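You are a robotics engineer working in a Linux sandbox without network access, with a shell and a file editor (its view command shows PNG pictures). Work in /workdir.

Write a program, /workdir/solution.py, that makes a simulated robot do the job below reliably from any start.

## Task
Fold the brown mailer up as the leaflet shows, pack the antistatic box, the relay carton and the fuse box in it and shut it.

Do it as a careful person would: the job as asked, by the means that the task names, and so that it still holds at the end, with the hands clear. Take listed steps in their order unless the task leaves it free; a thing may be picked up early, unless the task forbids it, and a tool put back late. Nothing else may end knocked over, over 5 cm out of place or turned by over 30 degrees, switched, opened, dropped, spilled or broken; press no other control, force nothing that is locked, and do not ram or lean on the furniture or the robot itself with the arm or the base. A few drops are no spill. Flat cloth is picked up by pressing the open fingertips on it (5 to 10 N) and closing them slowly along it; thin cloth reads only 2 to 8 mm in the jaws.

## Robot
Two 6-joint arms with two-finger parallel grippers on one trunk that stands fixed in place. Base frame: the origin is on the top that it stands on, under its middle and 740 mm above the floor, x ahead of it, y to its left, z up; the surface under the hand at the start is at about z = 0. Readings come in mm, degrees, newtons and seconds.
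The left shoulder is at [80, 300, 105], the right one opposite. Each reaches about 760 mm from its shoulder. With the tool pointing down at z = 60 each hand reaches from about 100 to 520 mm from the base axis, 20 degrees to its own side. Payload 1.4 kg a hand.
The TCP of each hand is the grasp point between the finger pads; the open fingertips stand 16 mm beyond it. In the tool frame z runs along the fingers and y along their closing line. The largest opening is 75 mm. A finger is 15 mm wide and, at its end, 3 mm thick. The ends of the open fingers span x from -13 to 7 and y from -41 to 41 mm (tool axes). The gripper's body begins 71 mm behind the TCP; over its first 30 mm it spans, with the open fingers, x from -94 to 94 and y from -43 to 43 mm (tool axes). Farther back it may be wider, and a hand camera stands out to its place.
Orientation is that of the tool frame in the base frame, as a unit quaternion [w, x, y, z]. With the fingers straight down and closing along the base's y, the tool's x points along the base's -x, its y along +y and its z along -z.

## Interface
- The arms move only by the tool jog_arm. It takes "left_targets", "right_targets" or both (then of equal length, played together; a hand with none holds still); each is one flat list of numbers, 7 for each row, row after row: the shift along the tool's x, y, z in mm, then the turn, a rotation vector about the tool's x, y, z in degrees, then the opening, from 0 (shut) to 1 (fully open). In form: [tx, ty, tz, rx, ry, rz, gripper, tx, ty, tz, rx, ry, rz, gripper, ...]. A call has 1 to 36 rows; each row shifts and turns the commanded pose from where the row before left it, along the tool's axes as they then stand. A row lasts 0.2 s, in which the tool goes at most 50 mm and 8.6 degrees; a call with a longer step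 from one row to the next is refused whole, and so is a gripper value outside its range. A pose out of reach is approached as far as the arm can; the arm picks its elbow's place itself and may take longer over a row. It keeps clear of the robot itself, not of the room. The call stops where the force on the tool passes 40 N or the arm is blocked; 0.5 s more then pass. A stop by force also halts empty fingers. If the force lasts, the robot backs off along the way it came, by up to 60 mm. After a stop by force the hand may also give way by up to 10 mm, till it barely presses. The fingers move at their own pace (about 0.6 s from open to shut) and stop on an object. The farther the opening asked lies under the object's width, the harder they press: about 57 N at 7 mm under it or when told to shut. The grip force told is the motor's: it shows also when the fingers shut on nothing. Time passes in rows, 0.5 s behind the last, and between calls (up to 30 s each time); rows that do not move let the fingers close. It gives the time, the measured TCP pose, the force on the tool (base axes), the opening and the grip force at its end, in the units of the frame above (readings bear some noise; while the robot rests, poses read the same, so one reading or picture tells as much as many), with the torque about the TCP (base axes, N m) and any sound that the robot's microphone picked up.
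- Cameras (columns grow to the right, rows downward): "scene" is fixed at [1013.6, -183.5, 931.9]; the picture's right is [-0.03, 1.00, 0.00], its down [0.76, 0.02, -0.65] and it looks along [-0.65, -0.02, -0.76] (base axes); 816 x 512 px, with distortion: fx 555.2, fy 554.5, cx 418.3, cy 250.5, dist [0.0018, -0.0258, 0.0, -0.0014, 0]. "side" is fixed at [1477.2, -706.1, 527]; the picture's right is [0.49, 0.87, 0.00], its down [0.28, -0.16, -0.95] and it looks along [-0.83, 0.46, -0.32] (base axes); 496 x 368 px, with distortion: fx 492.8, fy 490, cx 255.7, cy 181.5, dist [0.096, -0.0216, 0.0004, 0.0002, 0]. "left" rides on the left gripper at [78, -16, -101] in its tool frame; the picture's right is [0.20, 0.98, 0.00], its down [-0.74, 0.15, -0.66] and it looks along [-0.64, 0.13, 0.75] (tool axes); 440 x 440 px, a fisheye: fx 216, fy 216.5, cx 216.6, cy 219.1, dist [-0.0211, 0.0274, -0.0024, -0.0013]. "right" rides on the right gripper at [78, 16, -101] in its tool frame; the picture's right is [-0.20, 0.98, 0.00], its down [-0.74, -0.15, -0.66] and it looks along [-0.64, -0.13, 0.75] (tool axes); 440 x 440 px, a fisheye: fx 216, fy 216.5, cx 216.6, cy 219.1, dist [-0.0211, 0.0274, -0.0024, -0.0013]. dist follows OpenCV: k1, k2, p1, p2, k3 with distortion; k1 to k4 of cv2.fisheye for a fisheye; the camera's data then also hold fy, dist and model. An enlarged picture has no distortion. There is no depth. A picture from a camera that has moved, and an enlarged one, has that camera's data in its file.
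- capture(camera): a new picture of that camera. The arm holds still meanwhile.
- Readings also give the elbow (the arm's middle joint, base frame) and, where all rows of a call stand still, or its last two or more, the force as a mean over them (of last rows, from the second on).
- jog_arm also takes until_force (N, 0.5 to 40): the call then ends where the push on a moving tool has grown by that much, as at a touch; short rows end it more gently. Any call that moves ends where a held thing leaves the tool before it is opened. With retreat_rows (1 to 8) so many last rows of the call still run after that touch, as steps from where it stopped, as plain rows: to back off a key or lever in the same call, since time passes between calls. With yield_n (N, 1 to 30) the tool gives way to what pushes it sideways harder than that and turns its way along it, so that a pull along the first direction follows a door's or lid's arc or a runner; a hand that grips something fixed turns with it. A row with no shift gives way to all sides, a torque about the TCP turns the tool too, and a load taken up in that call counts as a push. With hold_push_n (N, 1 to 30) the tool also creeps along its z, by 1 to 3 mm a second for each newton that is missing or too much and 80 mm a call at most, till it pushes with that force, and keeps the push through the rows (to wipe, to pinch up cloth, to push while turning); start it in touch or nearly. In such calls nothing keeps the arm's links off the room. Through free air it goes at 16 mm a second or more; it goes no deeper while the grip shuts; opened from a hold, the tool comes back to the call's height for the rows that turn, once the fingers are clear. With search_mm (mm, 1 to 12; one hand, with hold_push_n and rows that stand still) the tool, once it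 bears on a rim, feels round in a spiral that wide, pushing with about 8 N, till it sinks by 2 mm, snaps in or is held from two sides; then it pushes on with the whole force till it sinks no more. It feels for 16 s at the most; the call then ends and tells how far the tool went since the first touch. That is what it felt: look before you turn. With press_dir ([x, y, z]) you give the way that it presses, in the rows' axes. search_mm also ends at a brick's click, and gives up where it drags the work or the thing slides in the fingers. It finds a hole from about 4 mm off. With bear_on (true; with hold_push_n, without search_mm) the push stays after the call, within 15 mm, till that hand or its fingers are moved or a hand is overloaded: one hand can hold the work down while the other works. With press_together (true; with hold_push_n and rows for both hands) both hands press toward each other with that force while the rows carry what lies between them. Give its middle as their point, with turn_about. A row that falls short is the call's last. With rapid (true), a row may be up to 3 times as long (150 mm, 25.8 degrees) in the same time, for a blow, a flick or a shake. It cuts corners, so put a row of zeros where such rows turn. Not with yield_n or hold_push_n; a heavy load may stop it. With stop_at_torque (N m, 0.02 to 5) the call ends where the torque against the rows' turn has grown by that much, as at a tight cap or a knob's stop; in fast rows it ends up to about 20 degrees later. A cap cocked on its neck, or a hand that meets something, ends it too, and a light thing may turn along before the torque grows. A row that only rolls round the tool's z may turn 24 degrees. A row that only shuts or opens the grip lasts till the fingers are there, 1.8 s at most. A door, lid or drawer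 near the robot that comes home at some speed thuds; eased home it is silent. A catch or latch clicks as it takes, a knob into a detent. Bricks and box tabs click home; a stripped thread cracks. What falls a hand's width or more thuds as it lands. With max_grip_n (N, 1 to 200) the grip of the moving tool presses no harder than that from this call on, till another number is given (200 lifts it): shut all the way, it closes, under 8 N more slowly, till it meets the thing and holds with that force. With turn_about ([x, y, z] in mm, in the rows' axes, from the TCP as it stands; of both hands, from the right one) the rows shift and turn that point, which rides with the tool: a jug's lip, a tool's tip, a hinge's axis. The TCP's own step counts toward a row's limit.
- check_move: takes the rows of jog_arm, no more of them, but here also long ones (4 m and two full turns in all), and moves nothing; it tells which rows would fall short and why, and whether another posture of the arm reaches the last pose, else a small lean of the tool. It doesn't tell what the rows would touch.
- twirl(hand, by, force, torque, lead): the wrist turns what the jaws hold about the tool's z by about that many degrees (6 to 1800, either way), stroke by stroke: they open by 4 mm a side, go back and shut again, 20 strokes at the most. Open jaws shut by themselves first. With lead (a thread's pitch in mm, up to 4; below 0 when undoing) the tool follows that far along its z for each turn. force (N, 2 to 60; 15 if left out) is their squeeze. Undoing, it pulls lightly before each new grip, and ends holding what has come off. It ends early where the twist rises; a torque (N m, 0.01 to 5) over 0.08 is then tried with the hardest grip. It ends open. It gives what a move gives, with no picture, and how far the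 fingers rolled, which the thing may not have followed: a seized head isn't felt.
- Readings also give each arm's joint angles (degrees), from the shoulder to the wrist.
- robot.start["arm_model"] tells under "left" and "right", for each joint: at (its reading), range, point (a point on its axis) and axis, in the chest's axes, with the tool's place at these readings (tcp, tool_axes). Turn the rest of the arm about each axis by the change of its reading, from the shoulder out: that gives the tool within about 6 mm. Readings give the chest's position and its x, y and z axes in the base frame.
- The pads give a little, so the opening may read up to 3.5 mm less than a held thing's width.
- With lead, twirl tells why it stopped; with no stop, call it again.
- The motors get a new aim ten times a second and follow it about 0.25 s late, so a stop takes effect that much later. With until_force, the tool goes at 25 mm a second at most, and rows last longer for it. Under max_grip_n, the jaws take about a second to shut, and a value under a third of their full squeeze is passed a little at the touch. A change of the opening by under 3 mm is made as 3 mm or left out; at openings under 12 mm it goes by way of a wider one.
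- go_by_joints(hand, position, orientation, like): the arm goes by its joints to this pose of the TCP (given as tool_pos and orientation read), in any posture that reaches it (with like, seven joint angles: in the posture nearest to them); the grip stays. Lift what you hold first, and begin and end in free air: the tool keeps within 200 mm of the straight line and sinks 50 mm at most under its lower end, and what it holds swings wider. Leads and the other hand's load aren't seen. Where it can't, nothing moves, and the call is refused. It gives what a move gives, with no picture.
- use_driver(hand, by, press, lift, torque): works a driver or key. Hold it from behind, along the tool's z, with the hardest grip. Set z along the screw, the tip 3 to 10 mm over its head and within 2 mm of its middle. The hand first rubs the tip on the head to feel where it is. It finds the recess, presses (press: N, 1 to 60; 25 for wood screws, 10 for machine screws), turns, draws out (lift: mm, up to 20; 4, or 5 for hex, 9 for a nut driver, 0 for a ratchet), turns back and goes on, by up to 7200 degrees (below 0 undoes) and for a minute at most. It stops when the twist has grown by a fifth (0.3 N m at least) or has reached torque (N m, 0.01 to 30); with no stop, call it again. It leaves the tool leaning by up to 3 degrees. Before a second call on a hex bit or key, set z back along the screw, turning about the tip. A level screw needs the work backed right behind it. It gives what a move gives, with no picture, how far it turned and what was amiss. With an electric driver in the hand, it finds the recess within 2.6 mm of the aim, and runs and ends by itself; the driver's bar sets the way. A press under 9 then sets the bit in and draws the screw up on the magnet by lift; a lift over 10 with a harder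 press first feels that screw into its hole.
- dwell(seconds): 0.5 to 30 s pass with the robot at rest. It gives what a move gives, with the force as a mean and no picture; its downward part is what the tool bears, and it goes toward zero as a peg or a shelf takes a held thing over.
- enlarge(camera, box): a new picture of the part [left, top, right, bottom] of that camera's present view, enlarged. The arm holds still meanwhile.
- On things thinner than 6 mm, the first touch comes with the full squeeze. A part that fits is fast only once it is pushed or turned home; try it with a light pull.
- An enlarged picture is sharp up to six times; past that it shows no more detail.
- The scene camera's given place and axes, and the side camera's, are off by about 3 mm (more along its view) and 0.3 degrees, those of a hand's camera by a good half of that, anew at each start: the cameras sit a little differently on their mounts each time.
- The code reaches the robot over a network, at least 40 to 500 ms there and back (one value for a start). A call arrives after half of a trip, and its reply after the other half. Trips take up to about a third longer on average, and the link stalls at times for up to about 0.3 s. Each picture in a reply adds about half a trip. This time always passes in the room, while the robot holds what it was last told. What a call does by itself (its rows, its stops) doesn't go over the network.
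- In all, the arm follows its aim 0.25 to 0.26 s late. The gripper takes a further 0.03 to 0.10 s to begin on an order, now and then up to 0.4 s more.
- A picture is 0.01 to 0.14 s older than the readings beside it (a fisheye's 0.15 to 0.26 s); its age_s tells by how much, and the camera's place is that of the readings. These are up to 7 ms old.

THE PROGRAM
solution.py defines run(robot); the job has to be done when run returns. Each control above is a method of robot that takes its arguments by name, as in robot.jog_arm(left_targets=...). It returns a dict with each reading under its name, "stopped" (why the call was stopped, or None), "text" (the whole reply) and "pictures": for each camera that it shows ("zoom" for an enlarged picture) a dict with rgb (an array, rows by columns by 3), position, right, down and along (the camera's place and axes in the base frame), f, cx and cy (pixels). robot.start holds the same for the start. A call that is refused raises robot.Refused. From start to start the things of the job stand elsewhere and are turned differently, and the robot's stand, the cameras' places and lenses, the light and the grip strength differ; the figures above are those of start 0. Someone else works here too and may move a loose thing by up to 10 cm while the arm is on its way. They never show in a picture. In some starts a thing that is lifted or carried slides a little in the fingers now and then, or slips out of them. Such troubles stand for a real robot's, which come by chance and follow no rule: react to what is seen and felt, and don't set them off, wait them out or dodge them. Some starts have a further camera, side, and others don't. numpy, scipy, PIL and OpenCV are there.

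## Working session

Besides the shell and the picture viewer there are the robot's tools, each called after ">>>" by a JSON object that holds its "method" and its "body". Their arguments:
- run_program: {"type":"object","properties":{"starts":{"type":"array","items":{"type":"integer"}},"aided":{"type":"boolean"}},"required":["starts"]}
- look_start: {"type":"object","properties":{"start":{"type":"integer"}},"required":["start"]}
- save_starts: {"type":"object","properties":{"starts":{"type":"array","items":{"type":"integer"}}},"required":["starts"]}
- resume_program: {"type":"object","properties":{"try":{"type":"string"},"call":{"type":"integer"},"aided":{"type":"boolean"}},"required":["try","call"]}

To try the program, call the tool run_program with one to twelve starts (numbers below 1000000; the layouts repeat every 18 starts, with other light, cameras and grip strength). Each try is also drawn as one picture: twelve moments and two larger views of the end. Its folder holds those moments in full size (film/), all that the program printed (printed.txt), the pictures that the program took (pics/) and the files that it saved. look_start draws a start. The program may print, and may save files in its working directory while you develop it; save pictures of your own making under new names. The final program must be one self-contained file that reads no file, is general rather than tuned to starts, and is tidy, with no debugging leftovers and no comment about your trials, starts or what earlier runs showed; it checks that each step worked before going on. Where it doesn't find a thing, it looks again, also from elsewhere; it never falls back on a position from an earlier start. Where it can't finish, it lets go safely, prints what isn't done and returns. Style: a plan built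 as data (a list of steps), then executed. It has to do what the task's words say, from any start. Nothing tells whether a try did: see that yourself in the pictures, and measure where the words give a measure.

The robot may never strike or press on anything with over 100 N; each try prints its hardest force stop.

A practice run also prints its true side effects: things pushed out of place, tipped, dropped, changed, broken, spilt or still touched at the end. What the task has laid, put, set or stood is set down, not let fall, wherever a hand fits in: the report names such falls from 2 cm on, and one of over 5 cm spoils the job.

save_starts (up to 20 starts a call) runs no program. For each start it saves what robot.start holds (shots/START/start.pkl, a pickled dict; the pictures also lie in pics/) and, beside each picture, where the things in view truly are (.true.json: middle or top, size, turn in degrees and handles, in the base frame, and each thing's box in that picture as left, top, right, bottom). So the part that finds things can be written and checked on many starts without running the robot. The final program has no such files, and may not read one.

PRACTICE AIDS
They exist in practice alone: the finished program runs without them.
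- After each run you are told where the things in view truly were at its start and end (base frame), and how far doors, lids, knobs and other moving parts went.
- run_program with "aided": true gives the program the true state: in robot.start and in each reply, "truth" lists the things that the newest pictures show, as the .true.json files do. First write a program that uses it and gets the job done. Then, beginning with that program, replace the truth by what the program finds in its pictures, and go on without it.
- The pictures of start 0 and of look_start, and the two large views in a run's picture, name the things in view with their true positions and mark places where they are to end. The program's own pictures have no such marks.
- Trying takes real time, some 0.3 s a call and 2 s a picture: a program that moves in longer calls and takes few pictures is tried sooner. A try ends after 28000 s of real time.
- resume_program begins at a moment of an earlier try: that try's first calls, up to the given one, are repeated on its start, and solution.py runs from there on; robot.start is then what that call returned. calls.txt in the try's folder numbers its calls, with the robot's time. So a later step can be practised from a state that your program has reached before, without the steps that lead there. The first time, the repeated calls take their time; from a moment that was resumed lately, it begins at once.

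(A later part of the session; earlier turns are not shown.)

```bash
cd /workdir; cat src/sight.py
```

```text
from shape import *


# ---------------------------------------------------------------- seeing

class View:
    """A picture, and the place T of the camera that took it."""

    def __init__(self, picture, camera):
        self.lens, self.camera = picture, camera
        self.given = self.T = pose(picture["position"], np.c_[picture["right"], picture["down"], picture["along"]])
        self.log = np.log(cv2.GaussianBlur(picture["rgb"].astype(np.float32), (0, 0), 0.7) + 4)
        self.tint = self.log[..., [0, 2]] - self.log[..., [1]]
        self.size = np.array(self.log.shape[1::-1])

    def project(self, P, T=None):
        T, lens = self.T if T is None else T, self.lens
        x, y, z = np.moveaxis((np.asarray(P, float) - T[:3, 3]) @ T[:3, :3], -1, 0)
        if lens.get("model") == "fisheye":
            r, k = np.hypot(x, y) + 1e-9, lens["dist"]
            a = np.arctan2(r, z)
            u, v = np.array([x, y]) / r * a * (1 + k[0] * a ** 2 + k[1] * a ** 4 + k[2] * a ** 6 + k[3] * a ** 8)
        else:
            u, v = np.clip(np.array([x, y]) / np.maximum(z, 1e-3), -1.8, 1.8)
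            if lens.get("model") == "radial":
                k, r = lens["dist"], u * u + v * v
                g = 1 + k[0] * r + k[1] * r ** 2 + k[4] * r ** 3
                u, v = u * g + 2 * k[2] * u * v + k[3] * (r + 2 * u * u), v * g + k[2] * (r + 2 * v * v) + 2 * k[3] * u * v
        return np.stack([lens["f"] * u + lens["cx"], lens.get("fy", lens["f"]) * v + lens["cy"]], -1)

    def holds(self, pixels, margin=0):
        circle = self.lens.get("model") != "fisheye" or np.linalg.norm(pixels - (self.lens["cx"], self.lens["cy"]), axis=-1) < 232 - margin
        return ((pixels >= margin) & (pixels <= self.size - 1 - margin)).all(-1) & circle

    def scale(self, P):
        """Pixels per millimetre at P."""
        return self.lens["f"] / np.linalg.norm(P - self.T[:3, 3], axis=-1)


def sample(image, pixels):
    pixels = np.asarray(pixels, np.float32)
    grid = pixels if pixels.ndim == 3 else pixels[None]
    values = cv2.remap(image, grid[..., 0].copy(), grid[..., 1].copy(), cv2.INTER_LINEAR, borderMode=cv2.BORDER_REPLICATE)
    return values if pixels.ndim == 3 else values[0]


CELL = 4.0                                   # mm per cell of the map of the table top
CORNER = np.array([-400.0, -900.0])
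CELLS = lifted(np.mgrid[0:325, 0:450].reshape(2, -1).T * CELL + CORNER).reshape(325, 450, 3)


def cover(outlines):
    """The map's cells that the outlines cover."""
    mask = np.zeros(CELLS.shape[:2], np.uint8)
    for outline in outlines:
        cv2.fillPoly(mask, [np.round((outline[:, :2] - CORNER)[:, ::-1] / CELL * 16).astype(np.int32)], 1, shift=4)
    return mask


def from_above(view, image, z=0):
    pixels = view.project(CELLS + z * UP)
    return sample(image, pixels), view.holds(pixels)


def table_tint(view, M=None):
    """The table's tint in this picture: of two common tints that lie the card's tint apart (on the blank M, if given)."""
    tint, seen = from_above(view, cv2.blur(view.tint, (3, 3)))
    table = card = np.hypot(CELLS[..., 0] - 250, CELLS[..., 1]) < 550
    if M is not None:
        card = cover([apply(M, lifted(BLANK))]) > 0
        table = ~card & (cv2.dilate(card.astype(np.uint8), np.ones((41, 41))) > 0)
    bins = np.arange(-0.7, 0.5, 0.01)
    table, card = (cv2.GaussianBlur(np.histogram2d(*(tint[seen & where] - d).T, (bins, bins))[0], (0, 0), 1.5)
                   for where, d in ((table, 0), (card, CARD_TINT)))
    return bins[list(np.unravel_index(np.argmax(table * card), table.shape))] + 0.005


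def card_and_table(view):
    """Masks of what looks like card and of what looks like table."""
    tint = cv2.blur(view.tint, (3, 3)) - view.table
    to_card, to_table = np.linalg.norm(tint - CARD_TINT, axis=-1), np.linalg.norm(tint, axis=-1)
    return (to_card < np.minimum(to_table, 0.09)), (to_table < np.minimum(to_card, 0.07))


def find_table(views):
    """The corners of the least rectangle round what the views show of the table."""
    mask = 0
    for view in views:
        table, seen = from_above(view, card_and_table(view)[1].astype(np.float32))
        table = cv2.morphologyEx(((table > 0.5) & seen).astype(np.uint8), cv2.MORPH_OPEN, np.ones((7, 7)))
        if view.camera in HANDS:             # trusted only close by
            table = cv2.erode(table, np.ones((5, 5))) * (np.linalg.norm((CELLS - view.T[:3, 3])[..., :2], axis=-1) < 300)
        mask = mask | table
    _, labels, stats, _ = cv2.connectedComponentsWithStats(mask)
    large = 1 + np.flatnonzero(stats[1:, cv2.CC_STAT_AREA] > 500)
    cells = CELLS[np.isin(labels, large)][:, :2].astype(np.float32)
    return cv2.boxPoints(cv2.minAreaRect(cells)) if len(cells) else None


def front_part(table, margin):
    """The table less a margin along its rear edges, behind which the room may stand close."""
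    corners = np.array(table, float)
    for i in range(4):
        out = unit((table[i] + table[i - 1]) / 2 - table.mean(0))
        corners[[i, i - 1]] -= margin * out * (out[0] < -0.3)
    return corners


def find_blank(views):
    """The pose of the flat blank whose outline best parts card from table, and the share of it that is seen."""
    votes = 0
    for view in views:
        card, table = card_and_table(view)
        vote, seen = from_above(view, card.astype(np.float32) - table)
        votes = votes + vote * seen
    votes, best = np.clip(votes, -1, 1).astype(np.float32), (0, None)
    for yaw in range(0, 360, 3):
        outline = apply(place(0, 0, yaw), lifted(BLANK))[:, 1::-1] / CELL + 95
        inside = cv2.fillPoly(np.zeros((191, 191), np.float32), [np.round(outline * 16).astype(np.int32)], 1, shift=4)
        scores = cv2.filter2D(votes, -1, 2 * inside - cv2.dilate(inside, np.ones((13, 13))), borderType=cv2.BORDER_CONSTANT)
        cell = np.unravel_index(np.argmax(scores), scores.shape)
        if scores[cell] / inside.sum() > best[0]:
            best = (scores[cell] / inside.sum(), place(*CELLS[cell][:2], yaw))
    return best[1], best[0]


def find_item(view, item, table, z=0, near=None):
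    """The pose of an item lying at height z, and the misfit (mm) of its outline; None if it isn't seen."""
    tint = view.tint - view.table
    share = tint @ item.tint / (item.tint @ item.tint)
    stray = np.abs(tint @ [-item.tint[1], item.tint[0]]) / (item.tint @ item.tint)
    mask = ((share > 0.5) & (stray < 0.15 + 0.2 * share)).astype(np.uint8)
    above, seen = from_above(view, mask.astype(np.float32), z + item.size[2])
    allowed = seen * cover([table])
    if near is not None:
        allowed *= np.linalg.norm(CELLS[..., :2] - near[:2], axis=-1) < 160
    radius, ring = np.hypot(*item.size[:2]) / 2, np.zeros((61, 61), np.float32)
    cv2.circle(ring, (30, 30), int(radius / CELL) + 12, -1, -1)
    cv2.circle(ring, (30, 30), int(radius / CELL) + 2, 1, -1)
    scores = cv2.filter2D(above * seen, -1, ring) * cv2.erode(allowed, np.ones((7, 7)))
    cell = np.unravel_index(np.argmax(scores), scores.shape)
    if scores[cell] * CELL ** 2 < 0.08 * item.size[0] * item.size[1]:
        return None
    centre, reach = CELLS[cell] + z * UP, radius + 25
    around = view.project([centre + (reach * cos(a), reach * sin(a), h) for a in range(0, 360, 30) for h in (0, 18)])
    mask = mask * cv2.fillPoly(np.zeros_like(mask), [cv2.convexHull(np.round(around).astype(np.int32))], 1)
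    _, labels, stats, _ = cv2.connectedComponentsWithStats(mask)
    areas = stats[1:, cv2.CC_STAT_AREA]
    pixels = np.argwhere(np.isin(labels, 1 + np.flatnonzero(areas > 0.1 * areas.max())))[:, ::-1]
    ways = np.array([(cos(a), sin(a)) for a in range(0, 360, 10)])
    extent, scale = (pixels @ ways.T).max(0) + 0.3, view.scale(centre)
    posed = lambda x: pose(z * UP) @ place(*x)
    misfit = lambda x: ((view.project(apply(posed(x), item.corners)) @ ways.T).max(0) - extent) / scale
    fit = min((least_squares(misfit, [*centre[:2], yaw], max_nfev=20) for yaw in (0, 45, 90, 135)), key=lambda f: f.cost)
    return posed(fit.x), np.sqrt(np.mean(fit.fun ** 2))


RIM, RIM_NORMALS = along(BLANK, 6)


def match_blank(view, T, reach):
    """Points of the flat blank's rim, as camera T (mailer frame) sees it, with the nearest step from card to table."""
    faces_camera = ((T[:2, 3] - RIM) * RIM_NORMALS).sum(1) > 0
    points = lifted(RIM, np.where(faces_camera, 0, 3))
    pixels = view.project(points, T)
    side = view.project(points + lifted(RIM_NORMALS[:, ::-1] * (-1, 1)), T) - pixels
    side /= np.linalg.norm(side, axis=1, keepdims=True) + 1e-9
    out = side[:, ::-1] * (1, -1)
    out *= np.sign(((view.project(points + lifted(RIM_NORMALS), T) - pixels) * out).sum(1, keepdims=True))
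    steps = np.arange(-reach - 4, reach + 4.1, 0.5)
    lines = pixels[:, None] + steps[:, None] * out[:, None]
    log = np.mean([sample(view.log, lines + k * side[:, None]) for k in (-2, 0, 2)], axis=0)
    tint = log[..., [0, 2]] - log[..., [1]] - view.table
    card = tint @ CARD_TINT / (CARD_TINT @ CARD_TINT)
    slope = lambda a: gaussian_filter1d(a, 2, axis=1, order=1) * 2
    strength = (np.clip(slope(log[..., 1]), -0.05, 0.2) - 0.6 * slope(card))[:, 8:-8]
    strength *= (card[:, 2:-14] > 0.55) & (np.linalg.norm(tint[:, 16:], axis=-1) < 0.09)
    best, each = np.clip(strength.argmax(1), 1, strength.shape[1] - 2), np.arange(len(points))
    before, peak, after = (strength[each, best + k] for k in (-1, 0, 1))
    shift = steps[8 + best] + 0.25 * np.clip((before - after) / (before - 2 * peak + after - 1e-9), -2, 2)
    good = (peak > 0.06) & (peak >= np.maximum(before, after)) & view.holds(pixels, 6)
    return points[good], (pixels + shift[:, None] * out)[good], out[good]


def nudge(x):
    return pose(x[:3], rot(x[3:]))


def sight_blank(view, M, doubt):
    """The camera's pose in the frame of the flat blank and its covariance, from a guess `doubt` degrees off."""
    card, table = card_and_table(view)
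    votes, guess = card.astype(np.float32) - table, inv(M) @ view.T
    inner, outer = lifted(RIM - 7 * RIM_NORMALS), lifted(RIM + 7 * RIM_NORMALS)

    def agreement(T):
        a, b = view.project(inner, T), view.project(outer, T)
        return np.sum(np.maximum(sample(votes, a), 0) * np.maximum(-sample(votes, b), 0) * view.holds(a))

    turns = np.linspace(-doubt, doubt, 13)
    guess = max((guess @ pose(R=rot([a, b, c])) for a in turns for b in turns for c in turns[2:-2:2]), key=agreement)
    x, prior = np.zeros(6), np.array([15, 15, 15, 4, 4, 4])
    for reach in (12, 9, 6, 4, 3, 3):
        points, pixels, out = match_blank(view, guess @ nudge(x), reach)
        if len(points) < 50:
            return None
        misfit = lambda x: np.r_[((view.project(points, guess @ nudge(x)) - pixels) * out).sum(1), x / prior]
        fit = least_squares(misfit, x, loss="cauchy", f_scale=max(0.6, reach / 5), max_nfev=12)
        x = fit.x
    if np.sum(np.abs(fit.fun[:-6]) < 1) < 50:
        return None
    return guess @ nudge(x), 9 * np.linalg.inv(fit.jac.T @ fit.jac)


class Eyes:
    """The cameras, and what has been learnt of their true places and of the arms' true joint angles."""

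    def __init__(self, rig):
        self.rig, self.pictures = rig, rig.robot.start["pictures"]
        self.fixed = [c for c in ("scene", "side") if c in self.pictures]
        self.errors = {c: np.zeros(12 if c in HANDS else 6) for c in (*HANDS, *self.fixed)}
        self.tints, self.sightings, self.blanks = {c: [] for c in self.errors}, [], []

    def true_place(self, view, error):
        if view.camera in HANDS:
            arm, (q, tool) = self.rig.arm[view.camera], view.posture
            return arm.fk(q + error[6:]) @ inv(arm.fk(q)) @ view.given @ nudge(error[:6])
        p = self.pictures[view.camera]
        given = pose(p["position"], np.c_[p["right"], p["down"], p["along"]])
        return given @ nudge(error) @ inv(given) @ view.given

    def view(self, camera, picture):
        view = View(picture, camera)
        if camera in HANDS:
            view.posture = (self.rig.arm[camera].q, self.rig.arm[camera].measured)
        view.T = self.true_place(view, self.errors[camera])
        view.table = np.median(self.tints[camera], axis=0) if self.tints[camera] else table_tint(view)
        return view

    def capture(self, camera):
        return self.view(camera, self.rig.robot.capture(camera=camera)["pictures"][camera])

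    def enlarge(self, camera, points):
        """An enlarged view of a fixed camera that takes in the given points; None if it doesn't see them."""
        whole = self.view(camera, self.pictures[camera])
        pixels = whole.project(points)
        low, high = np.maximum(pixels.min(0) - 6, 0), np.minimum(pixels.max(0) + 6, whole.size)
        if (high - low).min() < 24:
            return None
        reply = self.rig.robot.enlarge(camera=camera, box=[int(v) for v in (*low, *high)])
        return self.view(camera, reply["pictures"]["zoom"])

    def calibrate(self, views, M):
        """Fit cameras, joint offsets and the blank's pose to these views of it and to the earlier ones."""
        self.blanks.append([*M[:2, 3], heading(M)])
        for view in views:
            view.table = table_tint(view, M)
            sighting = sight_blank(view, M, 2 if view.camera in self.fixed else 8)
            if sighting:
                self.tints[view.camera].append(view.table)
                slack = np.diag([0.7, 0.7, 0.7, 0.2, 0.2, 0.2]) * (view.camera in HANDS)
                weights = np.linalg.cholesky(np.linalg.inv(sighting[1] + slack ** 2)).T
                self.sightings.append((view, len(self.blanks) - 1, sighting[0], weights))
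        spread = np.concatenate([[1.5] * 3 + [0.2] * 3 + [0.8, 0.8, 0.8, 2.5, 2.5, 3] if c in HANDS else [3, 3, 8, 0.3, 0.3, 0.3]
                                 for c in self.errors])
        cuts = np.cumsum([len(e) for e in self.errors.values()])

        def misfit(x):
            *errors, blanks = np.split(x, cuts)
            errors, rows = dict(zip(self.errors, errors)), [x[:len(spread)] / spread]
            for view, blank, T, weights in self.sightings:
                D = inv(place(*blanks[3 * blank:3 * blank + 3]) @ T) @ self.true_place(view, errors[view.camera])
                rows.append(weights @ np.r_[D[:3, 3], rotvec(D[:3, :3])])
            return np.concatenate(rows)

        fit = least_squares(misfit, np.concatenate([*self.errors.values(), *self.blanks]), loss="soft_l1", f_scale=2, max_nfev=25)
        *errors, blanks = np.split(fit.x, cuts)
        self.errors, self.blanks = dict(zip(self.errors, errors)), list(blanks.reshape(-1, 3))
        self.misfit = fit.fun[len(spread):].reshape(-1, 6)
        for h in HANDS:
            self.rig.arm[h].correct(self.errors[h][6:])
        for view in views:
            view.T = self.true_place(view, self.errors[view.camera])
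            view.table = np.median(self.tints[view.camera] or [view.table], axis=0)
        return place(*self.blanks[-1])
```

```bash
cd /workdir; cat src/track.py src/hand.py
```

```text
from sight import *


# ---------------------------------------------------------------- following the mailer as it is folded

CREASES = [name for name in PANELS if name != "base"]
SWING = {"front": (0, 130), "back": (0, 130), "lid": (-60, 100), "tuck": (-30, 110), "outer": (0, 110), "inner": (-12, 100),
         "front ear": (-80, 140), "back ear": (-80, 140), "wing": (-30, 130)}
DOUBLED = {"top": 84, "inner": 95, "front ear": 90, "back ear": 90}      # the creases in a side wall that is folded double
SCANNED = [crease for crease in CREASES if crease.rstrip("+-") in SWING]


def build_edges():
    """Points along every panel's edges (panel, place, way out), and every panel as a set of half planes."""
    owners, points, normals, planes = [], [], [], np.zeros((len(PANELS), 12, 3))
    for i, (*_, outline) in enumerate(PANELS.values()):
        outline = outline[::int(np.sign(cv2.contourArea(outline.astype(np.float32), True)))]
        p, n = along(outline, 8)
        owners, points, normals = owners + [i] * len(p), points + list(p), normals + list(n)
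        hull = cv2.convexHull(outline.astype(np.float32))[:, 0]
        for k, (a, b) in enumerate(zip(hull, np.roll(hull, -1, 0))):
            out = unit((b - a)[::-1] * (1, -1))
            planes[i, k] = *out, -out @ a
    return np.array(owners), lifted(np.array(points), 1.5), lifted(np.array(normals)), planes


def hangs_on(panel, crease):
    return panel == crease or (panel != "base" and hangs_on(PANELS[panel][0], crease))


OWNER, SPOT, OUT, HALF_PLANES = build_edges()
MOVES = {crease: np.array([hangs_on(panel, crease) for panel in PANELS])[OWNER] for crease in PANELS}


def frames(angles):
    return np.array([frame(panel, angles) for panel in PANELS])


def first_hit(F, eye, points):
    """How far (mm) the first panel on the line of sight through each point lies behind it; below 0 before it."""
    rays, origins = (points - eye) @ F[:, :3, :3], np.einsum("pi,pij->pj", eye - F[:, :3, 3], F[:, :3, :3])
    share = (1.5 - origins[:, 2:]) / (rays[..., 2] + 1e-9)
    hits = origins[:, None, :2] + share[..., None] * rays[..., :2]
    inside = (HALF_PLANES[..., :2] @ hits.transpose(0, 2, 1) + HALF_PLANES[..., 2:]).max(1) <= 0
    share = np.where(inside & (share > 0), share, np.inf)
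    first = share.argmin(0), np.arange(len(points))
    return (share[first] - 1) * (np.abs(rays[..., 2][first]) + 1e-9)


class Contour:
    """Those of the chosen edge points that stand out from what is behind them, for a view from T (mailer frame)."""

    def __init__(self, view, T, F, chosen):
        self.view, self.T = view, T
        index, eye = np.flatnonzero(chosen), self.T[:3, 3]
        R = F[OWNER[index], :3, :3]
        middle = np.einsum("nij,nj->ni", R, SPOT[index]) + F[OWNER[index], :3, 3]
        out, face = np.einsum("nij,nj->ni", R, OUT[index]), R[..., 2]
        across = np.cross(np.cross(face, out), middle - eye)
        across *= (np.sign((across * out).sum(1)) / (np.linalg.norm(across, axis=1) + 1e-9))[:, None]
        points = middle + 1.5 * np.sign((across * face).sum(1, keepdims=True)) * face
        beside, upon = first_hit(F, eye, np.r_[points + 2 * across, middle - out]).reshape(2, -1)
        keep = (beside > 6) & (upon > -1) & view.holds(view.project(points, self.T), 6)
        self.index, self.points, self.across, self.open = index[keep], points[keep], across[keep], np.isinf(beside[keep])
        self.broad = (across * out).sum(1)[keep] > 0.15

    def profile(self, offsets):
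        """What the picture shows at these distances (mm) outside each point."""
        pixels = self.view.project(self.points[:, None] + np.array(offsets)[:, None] * self.across[:, None], self.T)
        return (sample(image, pixels) for image in self.view.maps)

    def support(self):
        """For each point, how much the picture speaks for an edge there (up to 1) or against it (down to -1)."""
        if not len(self.points):
            return np.zeros(0)
        shade, card, table = self.profile((-6.0, -3.0, 3.0, 6.0))
        step = np.linalg.norm(np.diff(shade, axis=1), axis=-1) @ (-1, 1, -1)
        return self.broad * (card[:, 1] * np.where(self.open, 1 - 1.7 * card[:, 2], np.clip(14 * step - 0.4, -0.5, 0.8)) - table[:, 1])

    def match(self, reach):
        """For each point, how far outside it (mm) the picture's edge lies, and whether there is one."""
        if not len(self.points):
            return np.zeros(0), np.zeros(0, bool)
        steps = np.arange(-reach - 3, reach + 3.1, 0.5)
        shade, card, _ = self.profile(steps)
        strength = np.linalg.norm(gaussian_filter1d(shade, 2, axis=1, order=1), axis=-1)
        strength = strength[:, 6:-6] - 0.5 * (strength[:, :-12] + strength[:, 12:])
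        peaks = (strength >= np.roll(strength, 1, 1)) & (strength >= np.roll(strength, -1, 1)) & (strength > 0.005)
        peaks &= (card[:, :-12] > 0.5) & ((card[:, 12:] < 0.5) == self.open[:, None])
        worth = peaks * np.minimum(strength, 0.02) * (1 - 0.7 * np.abs(steps[6:-6]) / reach)
        return steps[6 + worth.argmax(1)], worth.max(1) > 0


def is_rolled(angles, side):
    """Whether a side wall stands folded double; no other stays upright."""
    return angles["outer" + side] > 72


def is_hidden(angles, crease):
    return crease[:-1] in DOUBLED and is_rolled(angles, crease[-1])


def bent(angles, changes):
    """The angles with some changed, and with what follows from that for the hidden creases."""
    angles = {**angles, **changes}
    return {c: DOUBLED[c[:-1]] if is_hidden(angles, c) else angle for c, angle in angles.items()}


class Fit:
    """The mailer's pose and creases, and small corrections of the cameras' places, fitted to a set of views."""

    def __init__(self, eyes, views, M, angles):
        self.eyes, self.views, self.M, self.angles = eyes, views, M, dict(angles)
        self.errors = {view.camera: np.zeros(6) for view in views}
        self.places = [view.T for view in views]

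    def contours(self, angles, chosen):
        F = frames(angles)
        return [Contour(view, inv(self.M) @ T, F, chosen) for view, T in zip(self.views, self.places)]

    def support(self, angles, crease="base"):
        return np.concatenate([c.support() for c in self.contours(angles, MOVES[crease])])

    def find_pose(self, chosen, reach, step):
        """Try poses within `reach` mm for the one at which the chosen edges best part card from the rest."""
        shifts, turns = np.arange(-reach, reach + 1, step), np.arange(-reach, reach + 1, step) / 3
        grid = lifted(np.stack(np.meshgrid(shifts, shifts), -1).reshape(-1, 2))
        scores = np.zeros((len(turns), len(grid))) - 0.02 * (np.linalg.norm(grid, axis=1) + 3 * np.abs(turns)[:, None])
        for c in self.contours(self.angles, chosen):
            points, across = c.points[c.open][::2], c.across[c.open][::2]
            for score, turn in zip(scores, turns if len(points) else ()):
                inside, outside = (c.view.project((points + s * 0.6 * step * across) @ rot([0, 0, turn]).T + grid[:, None], c.T) for s in (-1, 1))
                score += (sample(c.view.maps[1], inside) * (1 - sample(c.view.maps[1], outside)) * c.view.holds(outside)).sum(1)
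        turn, shift = np.unravel_index(np.argmax(scores), scores.shape)
        self.M = self.M @ place(*grid[shift, :2], turns[turn])

    def scan(self, angles, crease):
        """The angles with this crease where the views best support the panels that hang on it."""
        if is_hidden(angles, crease):
            return bent(angles, {})
        low, high = SWING[crease.rstrip("+-")]
        top = lambda a: {"top" + crease[-1]: max(a - 18, 0)} if crease.startswith("inner") else {}      # it bends along with the inner wall
        tries = [bent(angles, {crease: a, **top(a)}) for a in np.arange(low, high + 1, 4.0)] + [angles]
        return max(tries, key=lambda a: self.support(a, crease).sum() + 3 * (a is angles))

    def refine(self, loose, reaches):
        """Least squares on the edges' offsets; every unknown is a screw motion of the edge points."""
        start, moved = self.angles, np.zeros(3)
        spread = np.r_[30, 30, 10, [15 if c in loose else 2.5 for c in CREASES],
                       np.concatenate([(0.25, 0.25, 0.3, 0.8, 0.8, 0.8) if v.camera in HANDS else (0.08, 0.08, 0.08, 1, 1, 2) for v in self.views])]
        for reach in reaches:
            F, rows, offsets = frames(self.angles), [], []
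            hinges = [(F[i + 1, :3, :3] @ (PANELS[c][2][1], -PANELS[c][2][0], 0), apply(F[i + 1], (*PANELS[c][1], 1.5))) for i, c in enumerate(CREASES)]
            for k, c in enumerate(self.contours(self.angles, MOVES["base"])):
                offset, found = c.match(reach)
                turning = lambda axis, p: np.radians((np.cross(axis, c.points - p) * c.across).sum(1))
                J = np.zeros((len(offset), len(spread)))
                J[:, :3 + len(CREASES)] = np.transpose([*c.across.T[:2], turning(UP, 0), *[turning(*hinge) * MOVES[crease][c.index] for hinge, crease in zip(hinges, CREASES)]])
                if c.view.camera in HANDS:
                    _, P, A = self.eyes.rig.arm[c.view.camera].chain(c.view.posture[0] + self.eyes.errors[c.view.camera][6:])
                    camera = [turning(a, p) for a, p in zip(A @ self.M[:3, :3], apply(inv(self.M), P))]
                else:
                    camera = [turning(a, c.T[:3, 3]) for a in c.T[:3, :3].T] + [c.across @ a for a in c.T[:3, :3].T]
                J[:, 3 + len(CREASES) + 6 * k:][:, :6] = -np.transpose(camera)
                rows, offsets = rows + [J[found]], offsets + [offset[found]]
            J, offsets, x = np.vstack(rows), np.concatenate(offsets), np.zeros(len(spread))
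            so_far = np.r_[moved, [self.angles[c] - start[c] for c in CREASES], np.concatenate(list(self.errors.values()))]
            for scale in (reach, reach / 3, max(reach / 6, 0.8)):
                weights = 0.3 / (1 + ((offsets - J @ x) / scale) ** 2)
                information = (J.T * weights) @ J + np.diag(spread ** -2.0)
                x = np.linalg.solve(information, (J.T * weights) @ offsets - so_far / spread ** 2)
            moved, self.M = moved + x[:3], self.M @ place(*x[:3])
            self.angles = bent(self.angles, {c: self.angles[c] + d for c, d in zip(CREASES, x[3:])})
            for k, (view, d) in enumerate(zip(self.views, x[3 + len(CREASES):].reshape(-1, 6))):
                error = self.errors[view.camera] = self.errors[view.camera] + d
                self.places[k] = (self.eyes.true_place(view, self.eyes.errors[view.camera] + np.r_[np.zeros(6), error])
                                  if view.camera in HANDS else view.T @ nudge(np.roll(error, 3)))

    def solve(self, expected, doubtful, search):
        """Scan the `doubtful` creases, both as they were and as `expected`, then any other that doesn't fit."""
        if search:
            steady = MOVES["base"] & ~np.any([MOVES[c] for c in doubtful], axis=0)
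            self.find_pose(steady, 96, 12)
            self.find_pose(steady, 12, 4)
        guesses, loose = [self.angles] + [bent(self.angles, expected)] * bool(expected), set(doubtful)
        for crease in filter(loose.__contains__, SCANNED):
            guesses = [self.scan(angles, crease) for angles in guesses]
        self.angles = max(guesses, key=lambda angles: self.support(angles).sum())
        self.refine(loose, (9, 6, 4))
        for crease in SCANNED:
            support = self.support(self.angles, crease)
            if support.sum() < 0.4 * np.abs(support).sum() - 1:
                self.angles = self.scan(self.angles, crease)
                loose.add(crease)
        self.refine(loose, (5, 3, 3))
        support = self.support(self.angles)
        self.worth, self.share = support.sum(), support.sum() / (np.abs(support).sum() + 30)
        return self


def track(eyes, views, M, angles, expected):
    """The best fit to the views, from the mailer's last known state and the angles that the last step aimed at."""
    for view in views:
        tint = cv2.blur(view.tint, (3, 3)) - view.table
        share = tint @ CARD_TINT / (CARD_TINT @ CARD_TINT)
        card = (share > 0.55) & (share < 4) & (np.abs(tint @ unit(CARD_TINT[::-1] * (-1, 1))) < 0.04 + 0.025 * share)
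        table = ~card & (np.linalg.norm(tint, axis=-1) < 0.055)
        view.maps = [m.astype(np.float32) for m in (np.dstack([view.log[..., 1], 1.5 * view.tint]), card, table)]
    best = Fit(eyes, views, M, angles).solve(expected, expected, True)
    flaps = [c for c in CREASES if c[-1] in "+-"]
    for doubtful, search in (({*flaps, *expected}, True), (CREASES, False)):
        if best.share < 0.72:
            best = max(best, Fit(eyes, views, M, angles).solve(expected, doubtful, search), key=lambda fit: fit.worth)
    return best
from track import *


# ---------------------------------------------------------------- a hand at the mailer

EDGE = np.array([7.0, 0.0, 16.0])            # the corner of the fingertips on the camera's side


def finger(side, opening, x=1.5):
    """The tip of one finger, in tool axes."""
    return np.array([x, side * (opening / 2 + 1.5), 16.0])


def between(x, keys):
    """Interpolate a table {x: values}."""
    return [np.interp(x, list(keys), column) for column in zip(*keys.values())]


class Hand:
    """A hand whose poses are given in the mailer's frame as for the left hand; the right hand mirrors them."""

    def __init__(self, job, name):
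        self.job, self.rig, self.name, self.arm = job, job.rig, name, job.rig.arm[name]
        self.sign = 1 if name == "left" else -1
        self.side = "+" if name == "left" else "-"

    def world(self):
        return self.job.M @ np.diag([self.sign, 1, 1, 1.0])

    def way(self, T, grip=None, force=None, tip=TIP, straight=True):
        flip = np.array([1, self.sign, 1, 1.0])
        return Way(self.world() @ T * flip, grip, None if force is None else self.world()[:3, :3] @ force, tip * flip[:3], straight)

    def to(self, p, R, grip=None, force=None, tip=TIP, straight=True):
        return self.way(at(p, R, tip), grip, force, tip, straight)

    def local(self, T):
        return np.linalg.inv(self.world()) @ T * [1, self.sign, 1, 1.0]

    def tip(self, tip=TIP):
        return apply(self.local(self.arm.true()), tip)

    def lag(self):
        """How far the fingertips stand from their goal."""
        return self.tip() - apply(self.local(self.arm.fk(self.arm.goal)), TIP)

    def go(self, *ways, **options):
        self.rig.move(**{self.name: ways}, **options)

    def reach(self, *ways, within=1.5, **options):
        """Go through free air and come to stand exactly."""
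        self.go(*ways, still=1, **options)
        self.rig.settle(self.name, within=within)

    def follow(self, way, gain):
        """Go to `way` against whatever holds the hand back."""
        self.go(way, speed=50, still=1)
        self.arm.pull(gain, 9)

    def grip(self, opening, squeeze=None, rows=4):
        self.go(Way(grip=opening), still=rows, squeeze=squeeze)
        return self.arm.opening

    def hold(self, p, R, force, opening, tip=TIP):
        """Press the mailer down at p with the fingertips."""
        p = np.array(p, float)
        self.reach(self.to([*p[:2], 115], R, opening, None, tip, False), self.to(p + 10 * UP, R, tip=tip), within=2)
        self.go(self.to(p, R, tip=tip), self.to(p, R, None, -force * UP, tip), speed=70, still=1)

    def ease(self):
        """Stop pressing and stay there."""
        self.arm.trim = np.zeros(6)
        self.go(Way(self.arm.true()), speed=100)

    def lift(self, height=115, opening=None):
        """Ease off, open the fingers if asked to, and rise straight up."""
        T = self.arm.true()
        self.ease()
        if opening:
            self.grip(opening, 200, 3)
        self.go(Way(pose(max(height - self.arm.tip()[2], 0) * UP) @ T), speed=140)

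    def home(self, farther=0):
        """The pose from which the hand's camera looks at the mailer."""
        return self.to([205 + farther, -25, 170 + farther / 2], lean(0, 45, 90), 75, straight=False)
```

```bash
cd /workdir; cat src/fold.py
```

```text
from hand import *


# ---------------------------------------------------------------- folding
# A crease keeps a little over half of the angle that it was bent to, so every panel is bent well past its place.

LEANING = -15        # the lid's angle while its flaps are creased: leaning back, the wings swing clear of the side walls


def pry(hand, edge, out, width, camera, angle):
    """Raise a flat flap: one fingertip pins it at its crease, the other takes its edge, and the hand tips over.

    The opening at which the fingers stop tells how far from the crease the pinning one stands."""
    edge, out, camera = (np.array([*v, 0.0]) for v in (edge, out, camera))
    R = axes(-UP, camera)
    side = -np.sign(R[:, 1] @ out)
    pin, press = edge - (width - 0.5) * out + 3 * UP, -23 * UP

    def pinning(p, turn, opening, which=side, **options):
        return hand.way(at(p, rot(np.cross(out, UP) * turn) @ R, finger(which, opening)), **options)

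    def land():
        hand.reach(pinning(pin + 9 * UP, -2, 75, grip=75))
        hand.go(pinning(pin, -2, 75), pinning(pin, -2, 75, force=press), speed=50, still=1)

    def step(opening, wider):
        """Rest on the outer fingertip and set the pinning one down anew."""
        foot = hand.tip(finger(-side, opening))
        resting = lambda turn, opening: pinning(foot, turn, opening, -side, grip=opening, force=0.5 * press, tip=finger(-side, opening))
        hand.go(resting(0, opening), speed=50, still=2)
        hand.go(resting(-6, opening), speed=50, still=1)
        hand.go(resting(-6, wider), speed=50, still=3)
        hand.job.note("pry step", hand)
        hand.go(pinning(foot, 0, wider, -side, force=press), speed=50, still=1)

    hand.go(pinning(pin + 100 * UP, -2, 75, grip=75, straight=False))
    land()
    for tries_left in (3, 2, 1, 0):
        level = hand.local(hand.arm.true())          # both fingertips are down; most of the press now goes to the pinning one
        hand.go(hand.way(level, force=press, tip=finger(side, 0.68 * hand.arm.opening)), still=1)
        hand.job.note("pry down", hand)
        R, opening = level[:3, :3], hand.grip(width - 18, 11, 6)
        hand.job.note("pry shut", hand)
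        amiss = opening + 3 - width
        if -2.2 < amiss < 3 or not tries_left:
            break
        if amiss > -12:
            step(min(opening + 4, 75), min(width + 1.5, 75))
        else:
            pin += 7 * out
            hand.lift(14)
            land()
    tip = finger(side, opening)
    pin = hand.tip(tip)
    hand.go(*[pinning(pin, turn, opening, force=0.9 * press, tip=tip) for turn in (6, angle + 2)], speed=70, turn=33)
    hand.job.note(f"pry {angle}", hand)
    hand.go(pinning(pin, angle + 2, opening, grip=min(opening + 4, 75), force=0.2 * press, tip=tip), still=1)
    hand.grip(75, 200, 3)
    pin[2] = 3
    hand.go(pinning(pin + 7 * UP, angle, opening), pinning(pin + 47 * UP - 7 * out, angle, opening),
            pinning(pin + 107 * UP - 7 * out, 0, opening), speed=120)


def raise_back(hand, holder, angles):
    """Pinch the raised wing, roll lid and back wall over the base, and bend the lid back on the return."""
    def pinch(wing, back=0, lid=0, x=140, gap=0):
        return frame("wing+", {"back": back, "lid": lid, "wing+": wing}) @ pose((x, 200, 1.5 + gap), axes((-1, 0, 0), (0, -1, 0)))

    first, wing = angles["back"], angles["wing" + hand.side]
    holder.hold((170, -10, 3), lean(0, 35, 90), 19, 0)
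    if first < 20:
        R = pinch(52)[:3, :3]
        edge = apply(frame("wing+", {"wing+": wing}), (155.4, 200, 1.5)) + 10 * R[:, 1] * np.sign(R[2, 1])
        scoop = lambda depth: pose(edge + (depth - 16) * R[:, 2], R)
        hand.reach(hand.way(pose(70 * UP) @ scoop(-20), 38, straight=False), hand.way(scoop(-12)))
        hand.go(hand.way(scoop(17)), speed=50)
        hand.go(hand.way(pinch(40, x=154, gap=10)), hand.way(pinch(55, x=154, gap=15)), hand.way(pinch(55, gap=8)), hand.way(pinch(55)), speed=40)
    else:
        hand.reach(hand.way(pinch(wing, first, angles["lid"], 215), 55, straight=False), hand.way(pinch(wing, first, angles["lid"])))
    if hand.grip(0, 200, 5) < 1:
        raise Failed("the wing is not in the fingers")
    hand.job.note("pinch", hand)
    rolled = lambda back, **options: hand.way(pinch(np.interp(back, (15, 90, 150, 170), (55, 5, -15, -25)), back), **options)
    for backs in ((15, 30, 45), (60, 75, 90), (105, 120, 135), (150, 160, 170)):
        if backs[-1] > first:
            hand.go(*[rolled(back) for back in backs if back > first], speed=80, turn=30)
            hand.job.note(f"roll {backs[-1]}", hand)
    for force in (18, 22, 25, 28, 28):
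        hand.go(rolled(170, force=-force * UP), speed=60, still=8)
        hand.job.note("press", hand)
        if hand.tip()[2] < 32:
            break
    hand.go(rolled(165), Way(pose(110 * UP) @ rolled(170).T), speed=80)
    for back, lid, angle in ((120, 10, -5), (100, 0, 0), (90, -20, 15), (90, -40, 25), (90, -60, 40), (85, -30, 20)):
        hand.go(hand.way(pinch(angle, back, lid)), speed=80, turn=30)
        hand.job.note(f"back {back} {lid}", hand)
    hand.grip(38, rows=3)
    hand.go(Way(hand.arm.true() @ pose((0, 0, -70))))
    holder.lift()


def raise_front(hand, holder):
    """Slip the fingertips under the front wall's edge and push it over along its arc."""
    def on_wall(angle, radius, inward=0.0, onward=0.0, up=0, **options):
        share = np.clip((angle - 30) / 60, 0, 1)
        out, on = np.array([0, -cos(angle), sin(angle)]), np.array([0, sin(angle), cos(angle)])
        R = lean(-30 + 30 * share, 45 - 10 * share, -5 + 5 * share)
        return hand.to(np.array([28, -66.6, 1.5 + up]) + radius * out, R, force=onward * on - inward * out, **options)

    def where():
        _, y, z = hand.tip() - (0, -66.6, 1.5)
        return np.degrees(np.arctan2(z, -y)), np.hypot(y, z)

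    holder.hold((45, 27, 3), lean(0, 32, 0), 19, 30)
    hand.reach(on_wall(0, 86, up=90, grip=0, straight=False), on_wall(0, 86, up=1))
    hand.go(on_wall(1, 68), on_wall(1, 66, 4, 1), speed=40, still=1)
    angle, extra = 0, 1.5
    for _ in range(20):
        before, (angle, radius) = angle, where()
        aim, extra = 12 + 1.1 * angle, np.clip(extra + 0.2 * (8 - angle + before), 0, 7)
        if aim > 145:
            hand.go(on_wall(152, 55, 3, 20), speed=50, still=12)
            hand.job.note("press", hand)
            break
        radius = max(55, min(radius, 68) - 3 * (aim > 45))
        hand.go(on_wall(aim, radius, 4 * np.clip((70 - aim) / 30, 0, 1), 1.5 + 0.03 * aim + extra), speed=50)
        hand.job.note(f"front {aim:.0f}", hand)
    hand.go(*[on_wall(a, 55) for a in (140, 110, 80) if a < angle + 15], on_wall(70, 115), speed=80)
    holder.lift()


def fold_ear(hand, wall, wall_angle, first, last):
    """Sweep an ear from angle `first` round into the box, and on to angle `last`."""
    ear, end = wall + " ear+", 1 if wall == "back" else -1
    keys = ({-20: (-3, 62, 44, 28), 45: (-5, 58, 60, 31), 135: (-8, 56, 65, 32)} if wall == "back" else
            {-60: (0, 15, 110, 36), 0: (0, 25, 120, 36), 135: (15, 35, 135, 34)})
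    grips = {-38: (60, 20), -20: (54, 17), 0: (48, 14), 20: (46, 8), 35: (46, 5)} if wall == "back" else {0: (46, 5)}

    def behind(angle, out=0, off=0, push=0.0, up=0, **options):
        (toward, tilt, camera, height), (radius, gap) = between(angle, keys), between(angle, grips)
        F = frame(ear, {wall: wall_angle, ear: angle})
        p = apply(F, (105 + radius + out, end * (66.6 + height), -gap - off)) + up * UP
        return hand.to(p, lean(toward, tilt, camera), force=push * F[:3, 2], **options)

    if wall == "back" and first < 40:
        hand.go(behind(max(first, -15), 48, -15, up=60, grip=0, straight=False), behind(first, 34, -9), behind(first, 6, 11), speed=120)
    else:
        hand.go(behind(first, 0, 12, up=80 - 35 * (wall == "back"), grip=0, straight=False), behind(first, 0, 12), speed=120)
    hand.go(behind(first), speed=60)
    for angles in ((-30, -20, -10, 0), (20, 35, 50), (70, 90, 110), (130, 150, last)):
        ways = [behind(a, push=1.5) for a in angles if a > first]
        if ways:
            hand.go(*ways, speed=60)
            hand.job.note(f"{wall} ear {angles[-1]}", hand)
    hand.go(behind(145), behind(120), behind(90), behind(65, 0, 3), behind(55, 29, 7, up=15), speed=100)
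    hand.lift()


def hold_front(hand, angle):
    """Pinch the front wall, stand it upright and press on it. Left to lean, it would let a side wall pass upright."""
    def pinch(angle, back=0, **options):
        T = frame("front", {"front": angle}) @ at((65, -109, 1.5), axes((-sin(30), cos(30), 0), (1, 0, 0)))
        return hand.way(T @ pose((0, 0, -back)), **options)

    angle = max(angle, 78)
    hand.reach(pinch(angle, 70, grip=56, straight=False), pinch(angle, 32))
    hand.reach(pinch(angle), speed=80)
    if hand.grip(0, 200, 5) < 1:
        raise Failed("the front wall is not in the fingers")
    hand.job.note("wall pinch", hand)
    hand.go(pinch(angle, force=-5 * UP), pinch(89.5, force=-8 * UP), pinch(89.5, force=-16 * UP), speed=50, still=1)
    hand.job.note("wall held", hand)


def at_side(hand, x, z, tilt, opening=0, force=(0, 0), **options):
    """A way that puts the outer fingertip at (x, z) of the side wall's middle."""
    return hand.to((x, -6, z), lean(0, tilt, 90), opening, np.array([force[0], 0, force[1]]), finger(-1, opening), **options)


def round_side(hand, angle, radius, tilt, opening=0):
    return at_side(hand, 108 + radius * cos(angle), 1.5 + radius * sin(angle), tilt, opening, (-sin(angle), cos(angle)))


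def raise_side(hand, overhangs):
    """Slip the fingertips under the end of a side panel, which is pried up or overhangs the table, and stand it up."""
    low = -14 if overhangs else 4
    hand.reach(at_side(hand, 266, 70, 44, straight=False), at_side(hand, 260 + 6 * overhangs, low + 3, 44), within=1.2)
    hand.go(at_side(hand, 250, low, 44), at_side(hand, 241, low, 45, force=(-1, -1)), at_side(hand, 231, 16, 55, force=(-1, 0)),
            at_side(hand, 217, 22, 58, force=(-1, 0)), speed=40)
    hand.job.note("in", hand)
    for angle, tilt in ((18, 58), (28, 66), (40, 72), (55, 70), (75, 64), (95, 58)):
        x, _, z = hand.tip()
        hand.go(round_side(hand, angle, max(106, np.hypot(x - 108, z) - 5), tilt), speed=70)
        hand.job.note(f"raise {angle}", hand)
    hand.go(at_side(hand, 135, 105, 62), at_side(hand, 195, 90, 70), at_side(hand, 225, 130, 55), speed=120)


def roll_side(hand):
    """Take the side panel between the fingers and roll its inner wall over, pressing close to the wall's top so that this bends first."""
    hand.go(at_side(hand, 235, 95, 70, 32, straight=False), at_side(hand, 190, 62, 72, 32), speed=140, still=2)
    hand.go(*[round_side(hand, angle, 86, tilt, 32) for angle, tilt in ((52, 72), (70, 68), (86, 65), (100, 62))], speed=60, still=1)
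    hand.job.note("again", hand)
    where = lambda: hand.tip(finger(-1, 32))[0]
    x = np.clip(where() - 3, 88, 100)
    hand.go(at_side(hand, x + 3, 86, 62, 32, (-3, -2)), at_side(hand, x - 3, 81, 47, 32, (-4, -5)), speed=50)
    hand.job.note("over 81", hand)
    for ease in (0, 1, 2):
        for step, z, tilt, inward, down in ((-4, 76, 40, 2.5, 7), (-1, 69, 34, 1, 8), (0, 58, 27, 0.7, 9), (-6, 45, 14, 1, 7)):
            x = np.clip(where() + step, 72, 96)
            hand.go(at_side(hand, x, z, tilt, 32, (ease - inward, -down)), speed=50)
            hand.job.note(f"over {z}", hand)
        if hand.lag()[2] < 12:
            break
        hand.go(at_side(hand, x + 9, 80, 40, 32), speed=50, still=2)
    else:
        hand.go(at_side(hand, 135, 105, 55, 32), at_side(hand, 225, 130, 55, 32), speed=80)
        raise Failed("the inner wall doesn't go down")
    x = np.clip(where() + 8, 80, 90)
    hand.go(*[at_side(hand, x + step, z, tilt, 32, (-3, -5)) for step, z, tilt in ((0, 32, 5), (0, 24, 0), (2, 18, -6))], speed=40)
    hand.job.note("in", hand)


def lock_side(hand):
    """Pinch the double wall and draw it down over the slots, then press on its top until the tabs click."""
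    if hand.grip(0, 200, 4) < 5:
        raise Failed("the double wall is not in the fingers")
    hand.go(at_side(hand, 104, 26, 0), speed=40)
    for attempt in range(3):
        hand.job.note("shut", hand)
        if hand.arm.opening < 9.6:
            break
        hand.grip(0 if attempt % 2 else max(0.8, hand.arm.opening - 9), 200, 3)
    width = hand.arm.opening
    for less in (1.5, 2.0, 2.6):
        hand.grip(max(width - less, 0))
        if hand.arm.squeeze < 24:
            break
    opening, squeeze = hand.arm.grip, min(hand.arm.squeeze, 22)
    hand.go(at_side(hand, 104 - opening / 2, hand.tip()[2] - 2, 0, opening, (0, -squeeze)),
            at_side(hand, 104 - opening / 2, 12, 0, opening, (0, -1.25 * squeeze)), speed=25, still=2)
    hand.job.note("down", hand)
    middle = hand.tip()[0]
    hand.ease()
    hand.go(hand.to((middle, -6, 14), lean(0, 0, 90), 24), still=3)
    hand.go(hand.to((middle - 3, -6, 100), lean(0, 0, 90)))
    hand.grip(0, rows=2)
    top = lambda z, force: hand.to((middle - 0.5, -6, z), lean(0, 0, 90), force=-force * UP)
    hand.reach(top(80, 0))
    for force in (22, 30):
        if hand.rig.heard.count("click") < 2:
            hand.go(top(71, 0 if force < 30 else 22), top(71, force), speed=40, still=3)
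            hand.job.note("top", hand)
    hand.lift()


def crease_tuck(hand, lid):
    """Pinch the tuck flap at its end and bend it forward; its spring is what will hold the lid shut."""
    def pinch(angle, lid=LEANING, x=73, **options):
        return hand.way(frame("tuck", {"back": 89, "lid": lid, "tuck": angle}) @ at((x, 298, 1.5), axes((-1, 0, 0), (0, -1, 0))), **options)

    first = hand.job.angles["tuck"]
    hindered = max(hand.job.angles["wing+"], hand.job.angles["wing-"]) > 60         # creased wings stand in its way
    last = 106 if hindered else np.interp(first, (30, 45, 60), (130, 146, 138))
    hand.reach(pinch(first, lid, 160, grip=55, straight=False), pinch(first, lid), within=2)
    hand.grip(0, 200, 5)
    hand.job.note("pinch", hand)
    if lid > -8:
        hand.go(*[pinch(first, angle) for angle in (*np.arange(lid - 15, -30, -15), -35, LEANING)], speed=100)
    for angle in (30, 60, 90, min(last, 112), last):
        if angle > first:
            hand.go(pinch(max(angle - 15, first)), pinch(angle), speed=100)
            hand.job.note(f"tuck {angle}", hand)
    hand.go(pinch(min(last, 115)), pinch(100), pinch(85), pinch(66, LEANING if lid < -8 else 0), speed=100)
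    hand.grip(30, rows=3)
    hand.go(Way(hand.arm.true() @ pose((0, 0, -70))))


def start_wing(hand, lid):
    """Pinch a wing from above and start its crease; merely pushed, a flat wing would take the lid along."""
    def pinch(angle, lid=LEANING, up=0, **options):
        T = frame("wing+", {"back": 89, "lid": lid, "wing+": angle}) @ at((136, 220, 1.5), axes((-cos(72), -sin(72), 0), (-1, 0, 0)))
        return hand.way(T @ pose((0, 0, -up)), **options)

    first = hand.job.angles["wing" + hand.side]
    hand.reach(pinch(first, lid, 50, grip=40, straight=False), pinch(first, lid), within=2)
    hand.grip(0, 200, 5)
    hand.job.note("pinch", hand)
    hand.go(pinch(first, LEANING if lid < -8 else -35), pinch(25), pinch(48), pinch(70), speed=80, still=1)
    hand.job.note("start", hand)
    hand.go(pinch(52), pinch(35), speed=80)
    hand.grip(24, rows=3)
    hand.go(pinch(35, up=50))


def crease_wing(hand, lid):
    """Sweep a wing on with one finger while the other passes behind the lid, then pinch the two together."""
    first = hand.job.angles["wing" + hand.side]
    if first < 25 or lid > -6:
        start_wing(hand, lid)
        first, lid = 33, LEANING
    F, R = frame("lid", {"back": 89, "lid": lid + 2}), axes((-cos(20), -sin(20), 0), (0, -1, 0))
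    tip = finger(np.sign(R[2, 1]), 66)

    def behind(angle, gap=3, radius=45, push=0, up=0, **options):
        normal = np.array([-sin(angle), 0, cos(angle)])
        p = np.array([97 + radius * cos(angle), 190 + up, 1.5 + radius * sin(angle)]) - gap * normal
        return hand.way(F @ at(p, R, tip), 66, F[:3, :3] @ normal * push, tip, **options)

    hand.go(behind(15, 20, 115, up=40, straight=False), behind(first - 10, 20, 75), behind(first, 12), still=1)
    for angles in ((35, 45), (60, 75), (90, 105), (120, 135)):
        ways = [behind(a, push=2) for a in angles if a > first]
        if ways:
            hand.go(*ways, speed=60)
            hand.job.note(f"wing {angles[-1]}", hand)
    hand.go(behind(135))
    hand.grip(9, 200, 5)
    hand.job.note("pinch", hand)
    hand.grip(66, rows=3)
    hand.go(behind(110), behind(90, 10), behind(70, 20, 60), behind(30, 20, 85), speed=100)


def shut_lid(hand, holder, first, spring):
    """Span the corner of lid and tuck flap with the fingers, squeeze it sharp, swing it into the box and press the lid home."""
    def corner(lid, tuck, out=0, wider=0, down=0.0, onward=0.0):
        F = frame("lid", {"back": 89, "lid": lid})
        a = apply(F, (5, np.interp(tuck, (75, 105), (226.5, 233.5)), 0))
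        b = apply(frame("tuck", {"back": 89, "lid": lid, "tuck": tuck}), (5, 300.5, 0))
        inward, side = unit(np.cross((1, 0, 0), b - a)), np.array([1.0, 0, 0])
        inward *= np.sign(inward @ ((a + b) / 2 - apply(F, (5, 263.5, 1.5))))
        R = axes(inward * cos(60) - side * sin(60), inward * sin(60) + side * cos(60))
        return hand.to((a + b) / 2 - out * inward, R, min(75, np.linalg.norm(b - a) + wider), onward * F[:3, 2] - down * UP, EDGE)

    above, forward = corner(first, spring, 15, 20), np.clip(first + 20, 23, 34)      # leaning forward, the lid resists the fold
    hand.reach(Way(pose(hand.world()[:3, :3] @ (125, 0, 65)) @ above.T, 75, straight=False), Way(pose(45 * UP) @ above.T), above, within=2)
    for lid in (first, *[a for a in (-5, 10, forward + 3) if a > first]):
        hand.go(corner(lid, spring, -2, 10, onward=1.2 * (lid > first)), speed=50)
    hand.job.note("lid", hand)
    for tuck, down, wider in ((spring, 0, 0), (max(76, spring + 5), 2, 0), (89, 3, 0), (103, 3.5, -2), (117, 4, -4), (120, 4, -7)):
        hand.follow(corner(forward, tuck, 0, wider, down, 0.6), 0.7)
        hand.job.note(f"fold {tuck:.0f}", hand)
    if hand.lag()[2] < -4:
        raise Failed("the finger has slipped off the tuck flap")
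    for lid in ((forward + 43) / 2, 43):
        hand.follow(corner(lid, 120, 0, -9, 3, 0.6), 0.3)
        hand.job.note(f"lid {lid:.0f}", hand)
    hand.arm.trim *= 0.5         # from here on a wing would meet the holding fingers, and a hard push would slide the box
    hand.go(corner(43, 120, 0, -9, 2.5, 0.6))
    T = holder.arm.true()
    holder.go(Way(T), Way(pose(holder.world()[:3, :3] @ (60, 0, 35)) @ T), speed=120)
    for lid, down, gain in ((52, 2, 0), (61, 1.3, 0.15), (70, 0.5, 0.4)):
        hand.follow(corner(lid, 120, 0, -9, down, 0.6), gain)
        hand.job.note(f"lid {lid}", hand)
    start, level = hand.local(hand.arm.fk(hand.arm.goal)), pose(R=lean(0, 55, 0))
    rear = lambda opening: finger(np.sign(start[1, 1]), opening - 3, 7)
    p = apply(start, rear(hand.arm.grip))
    for opening, share in ((38, 0.3), (52, 0.6), (70, 1)):
        hand.follow(hand.to(p, blend(start, level, share)[:3, :3], opening, -0.5 * UP, rear(opening)), 0.3)
        hand.job.note(f"open {opening}", hand)
    for z in (90, 80, 71):
        hand.follow(hand.to([*p[:2], z], level[:3, :3], 70, -2 * UP, rear(70)), 0.6)
        hand.job.note(f"down {z}", hand)
    hand.go(hand.to([*p[:2], 70], level[:3, :3], 70, -10 * UP, rear(70)), still=3)
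    hand.lift(150)


def press_lid(hand):
    """Press the lid home, when its tuck flap is in the box."""
    hand.hold((5, -45, 72), lean(0, 40, 90), 12, 0)
    hand.lift(150)
```

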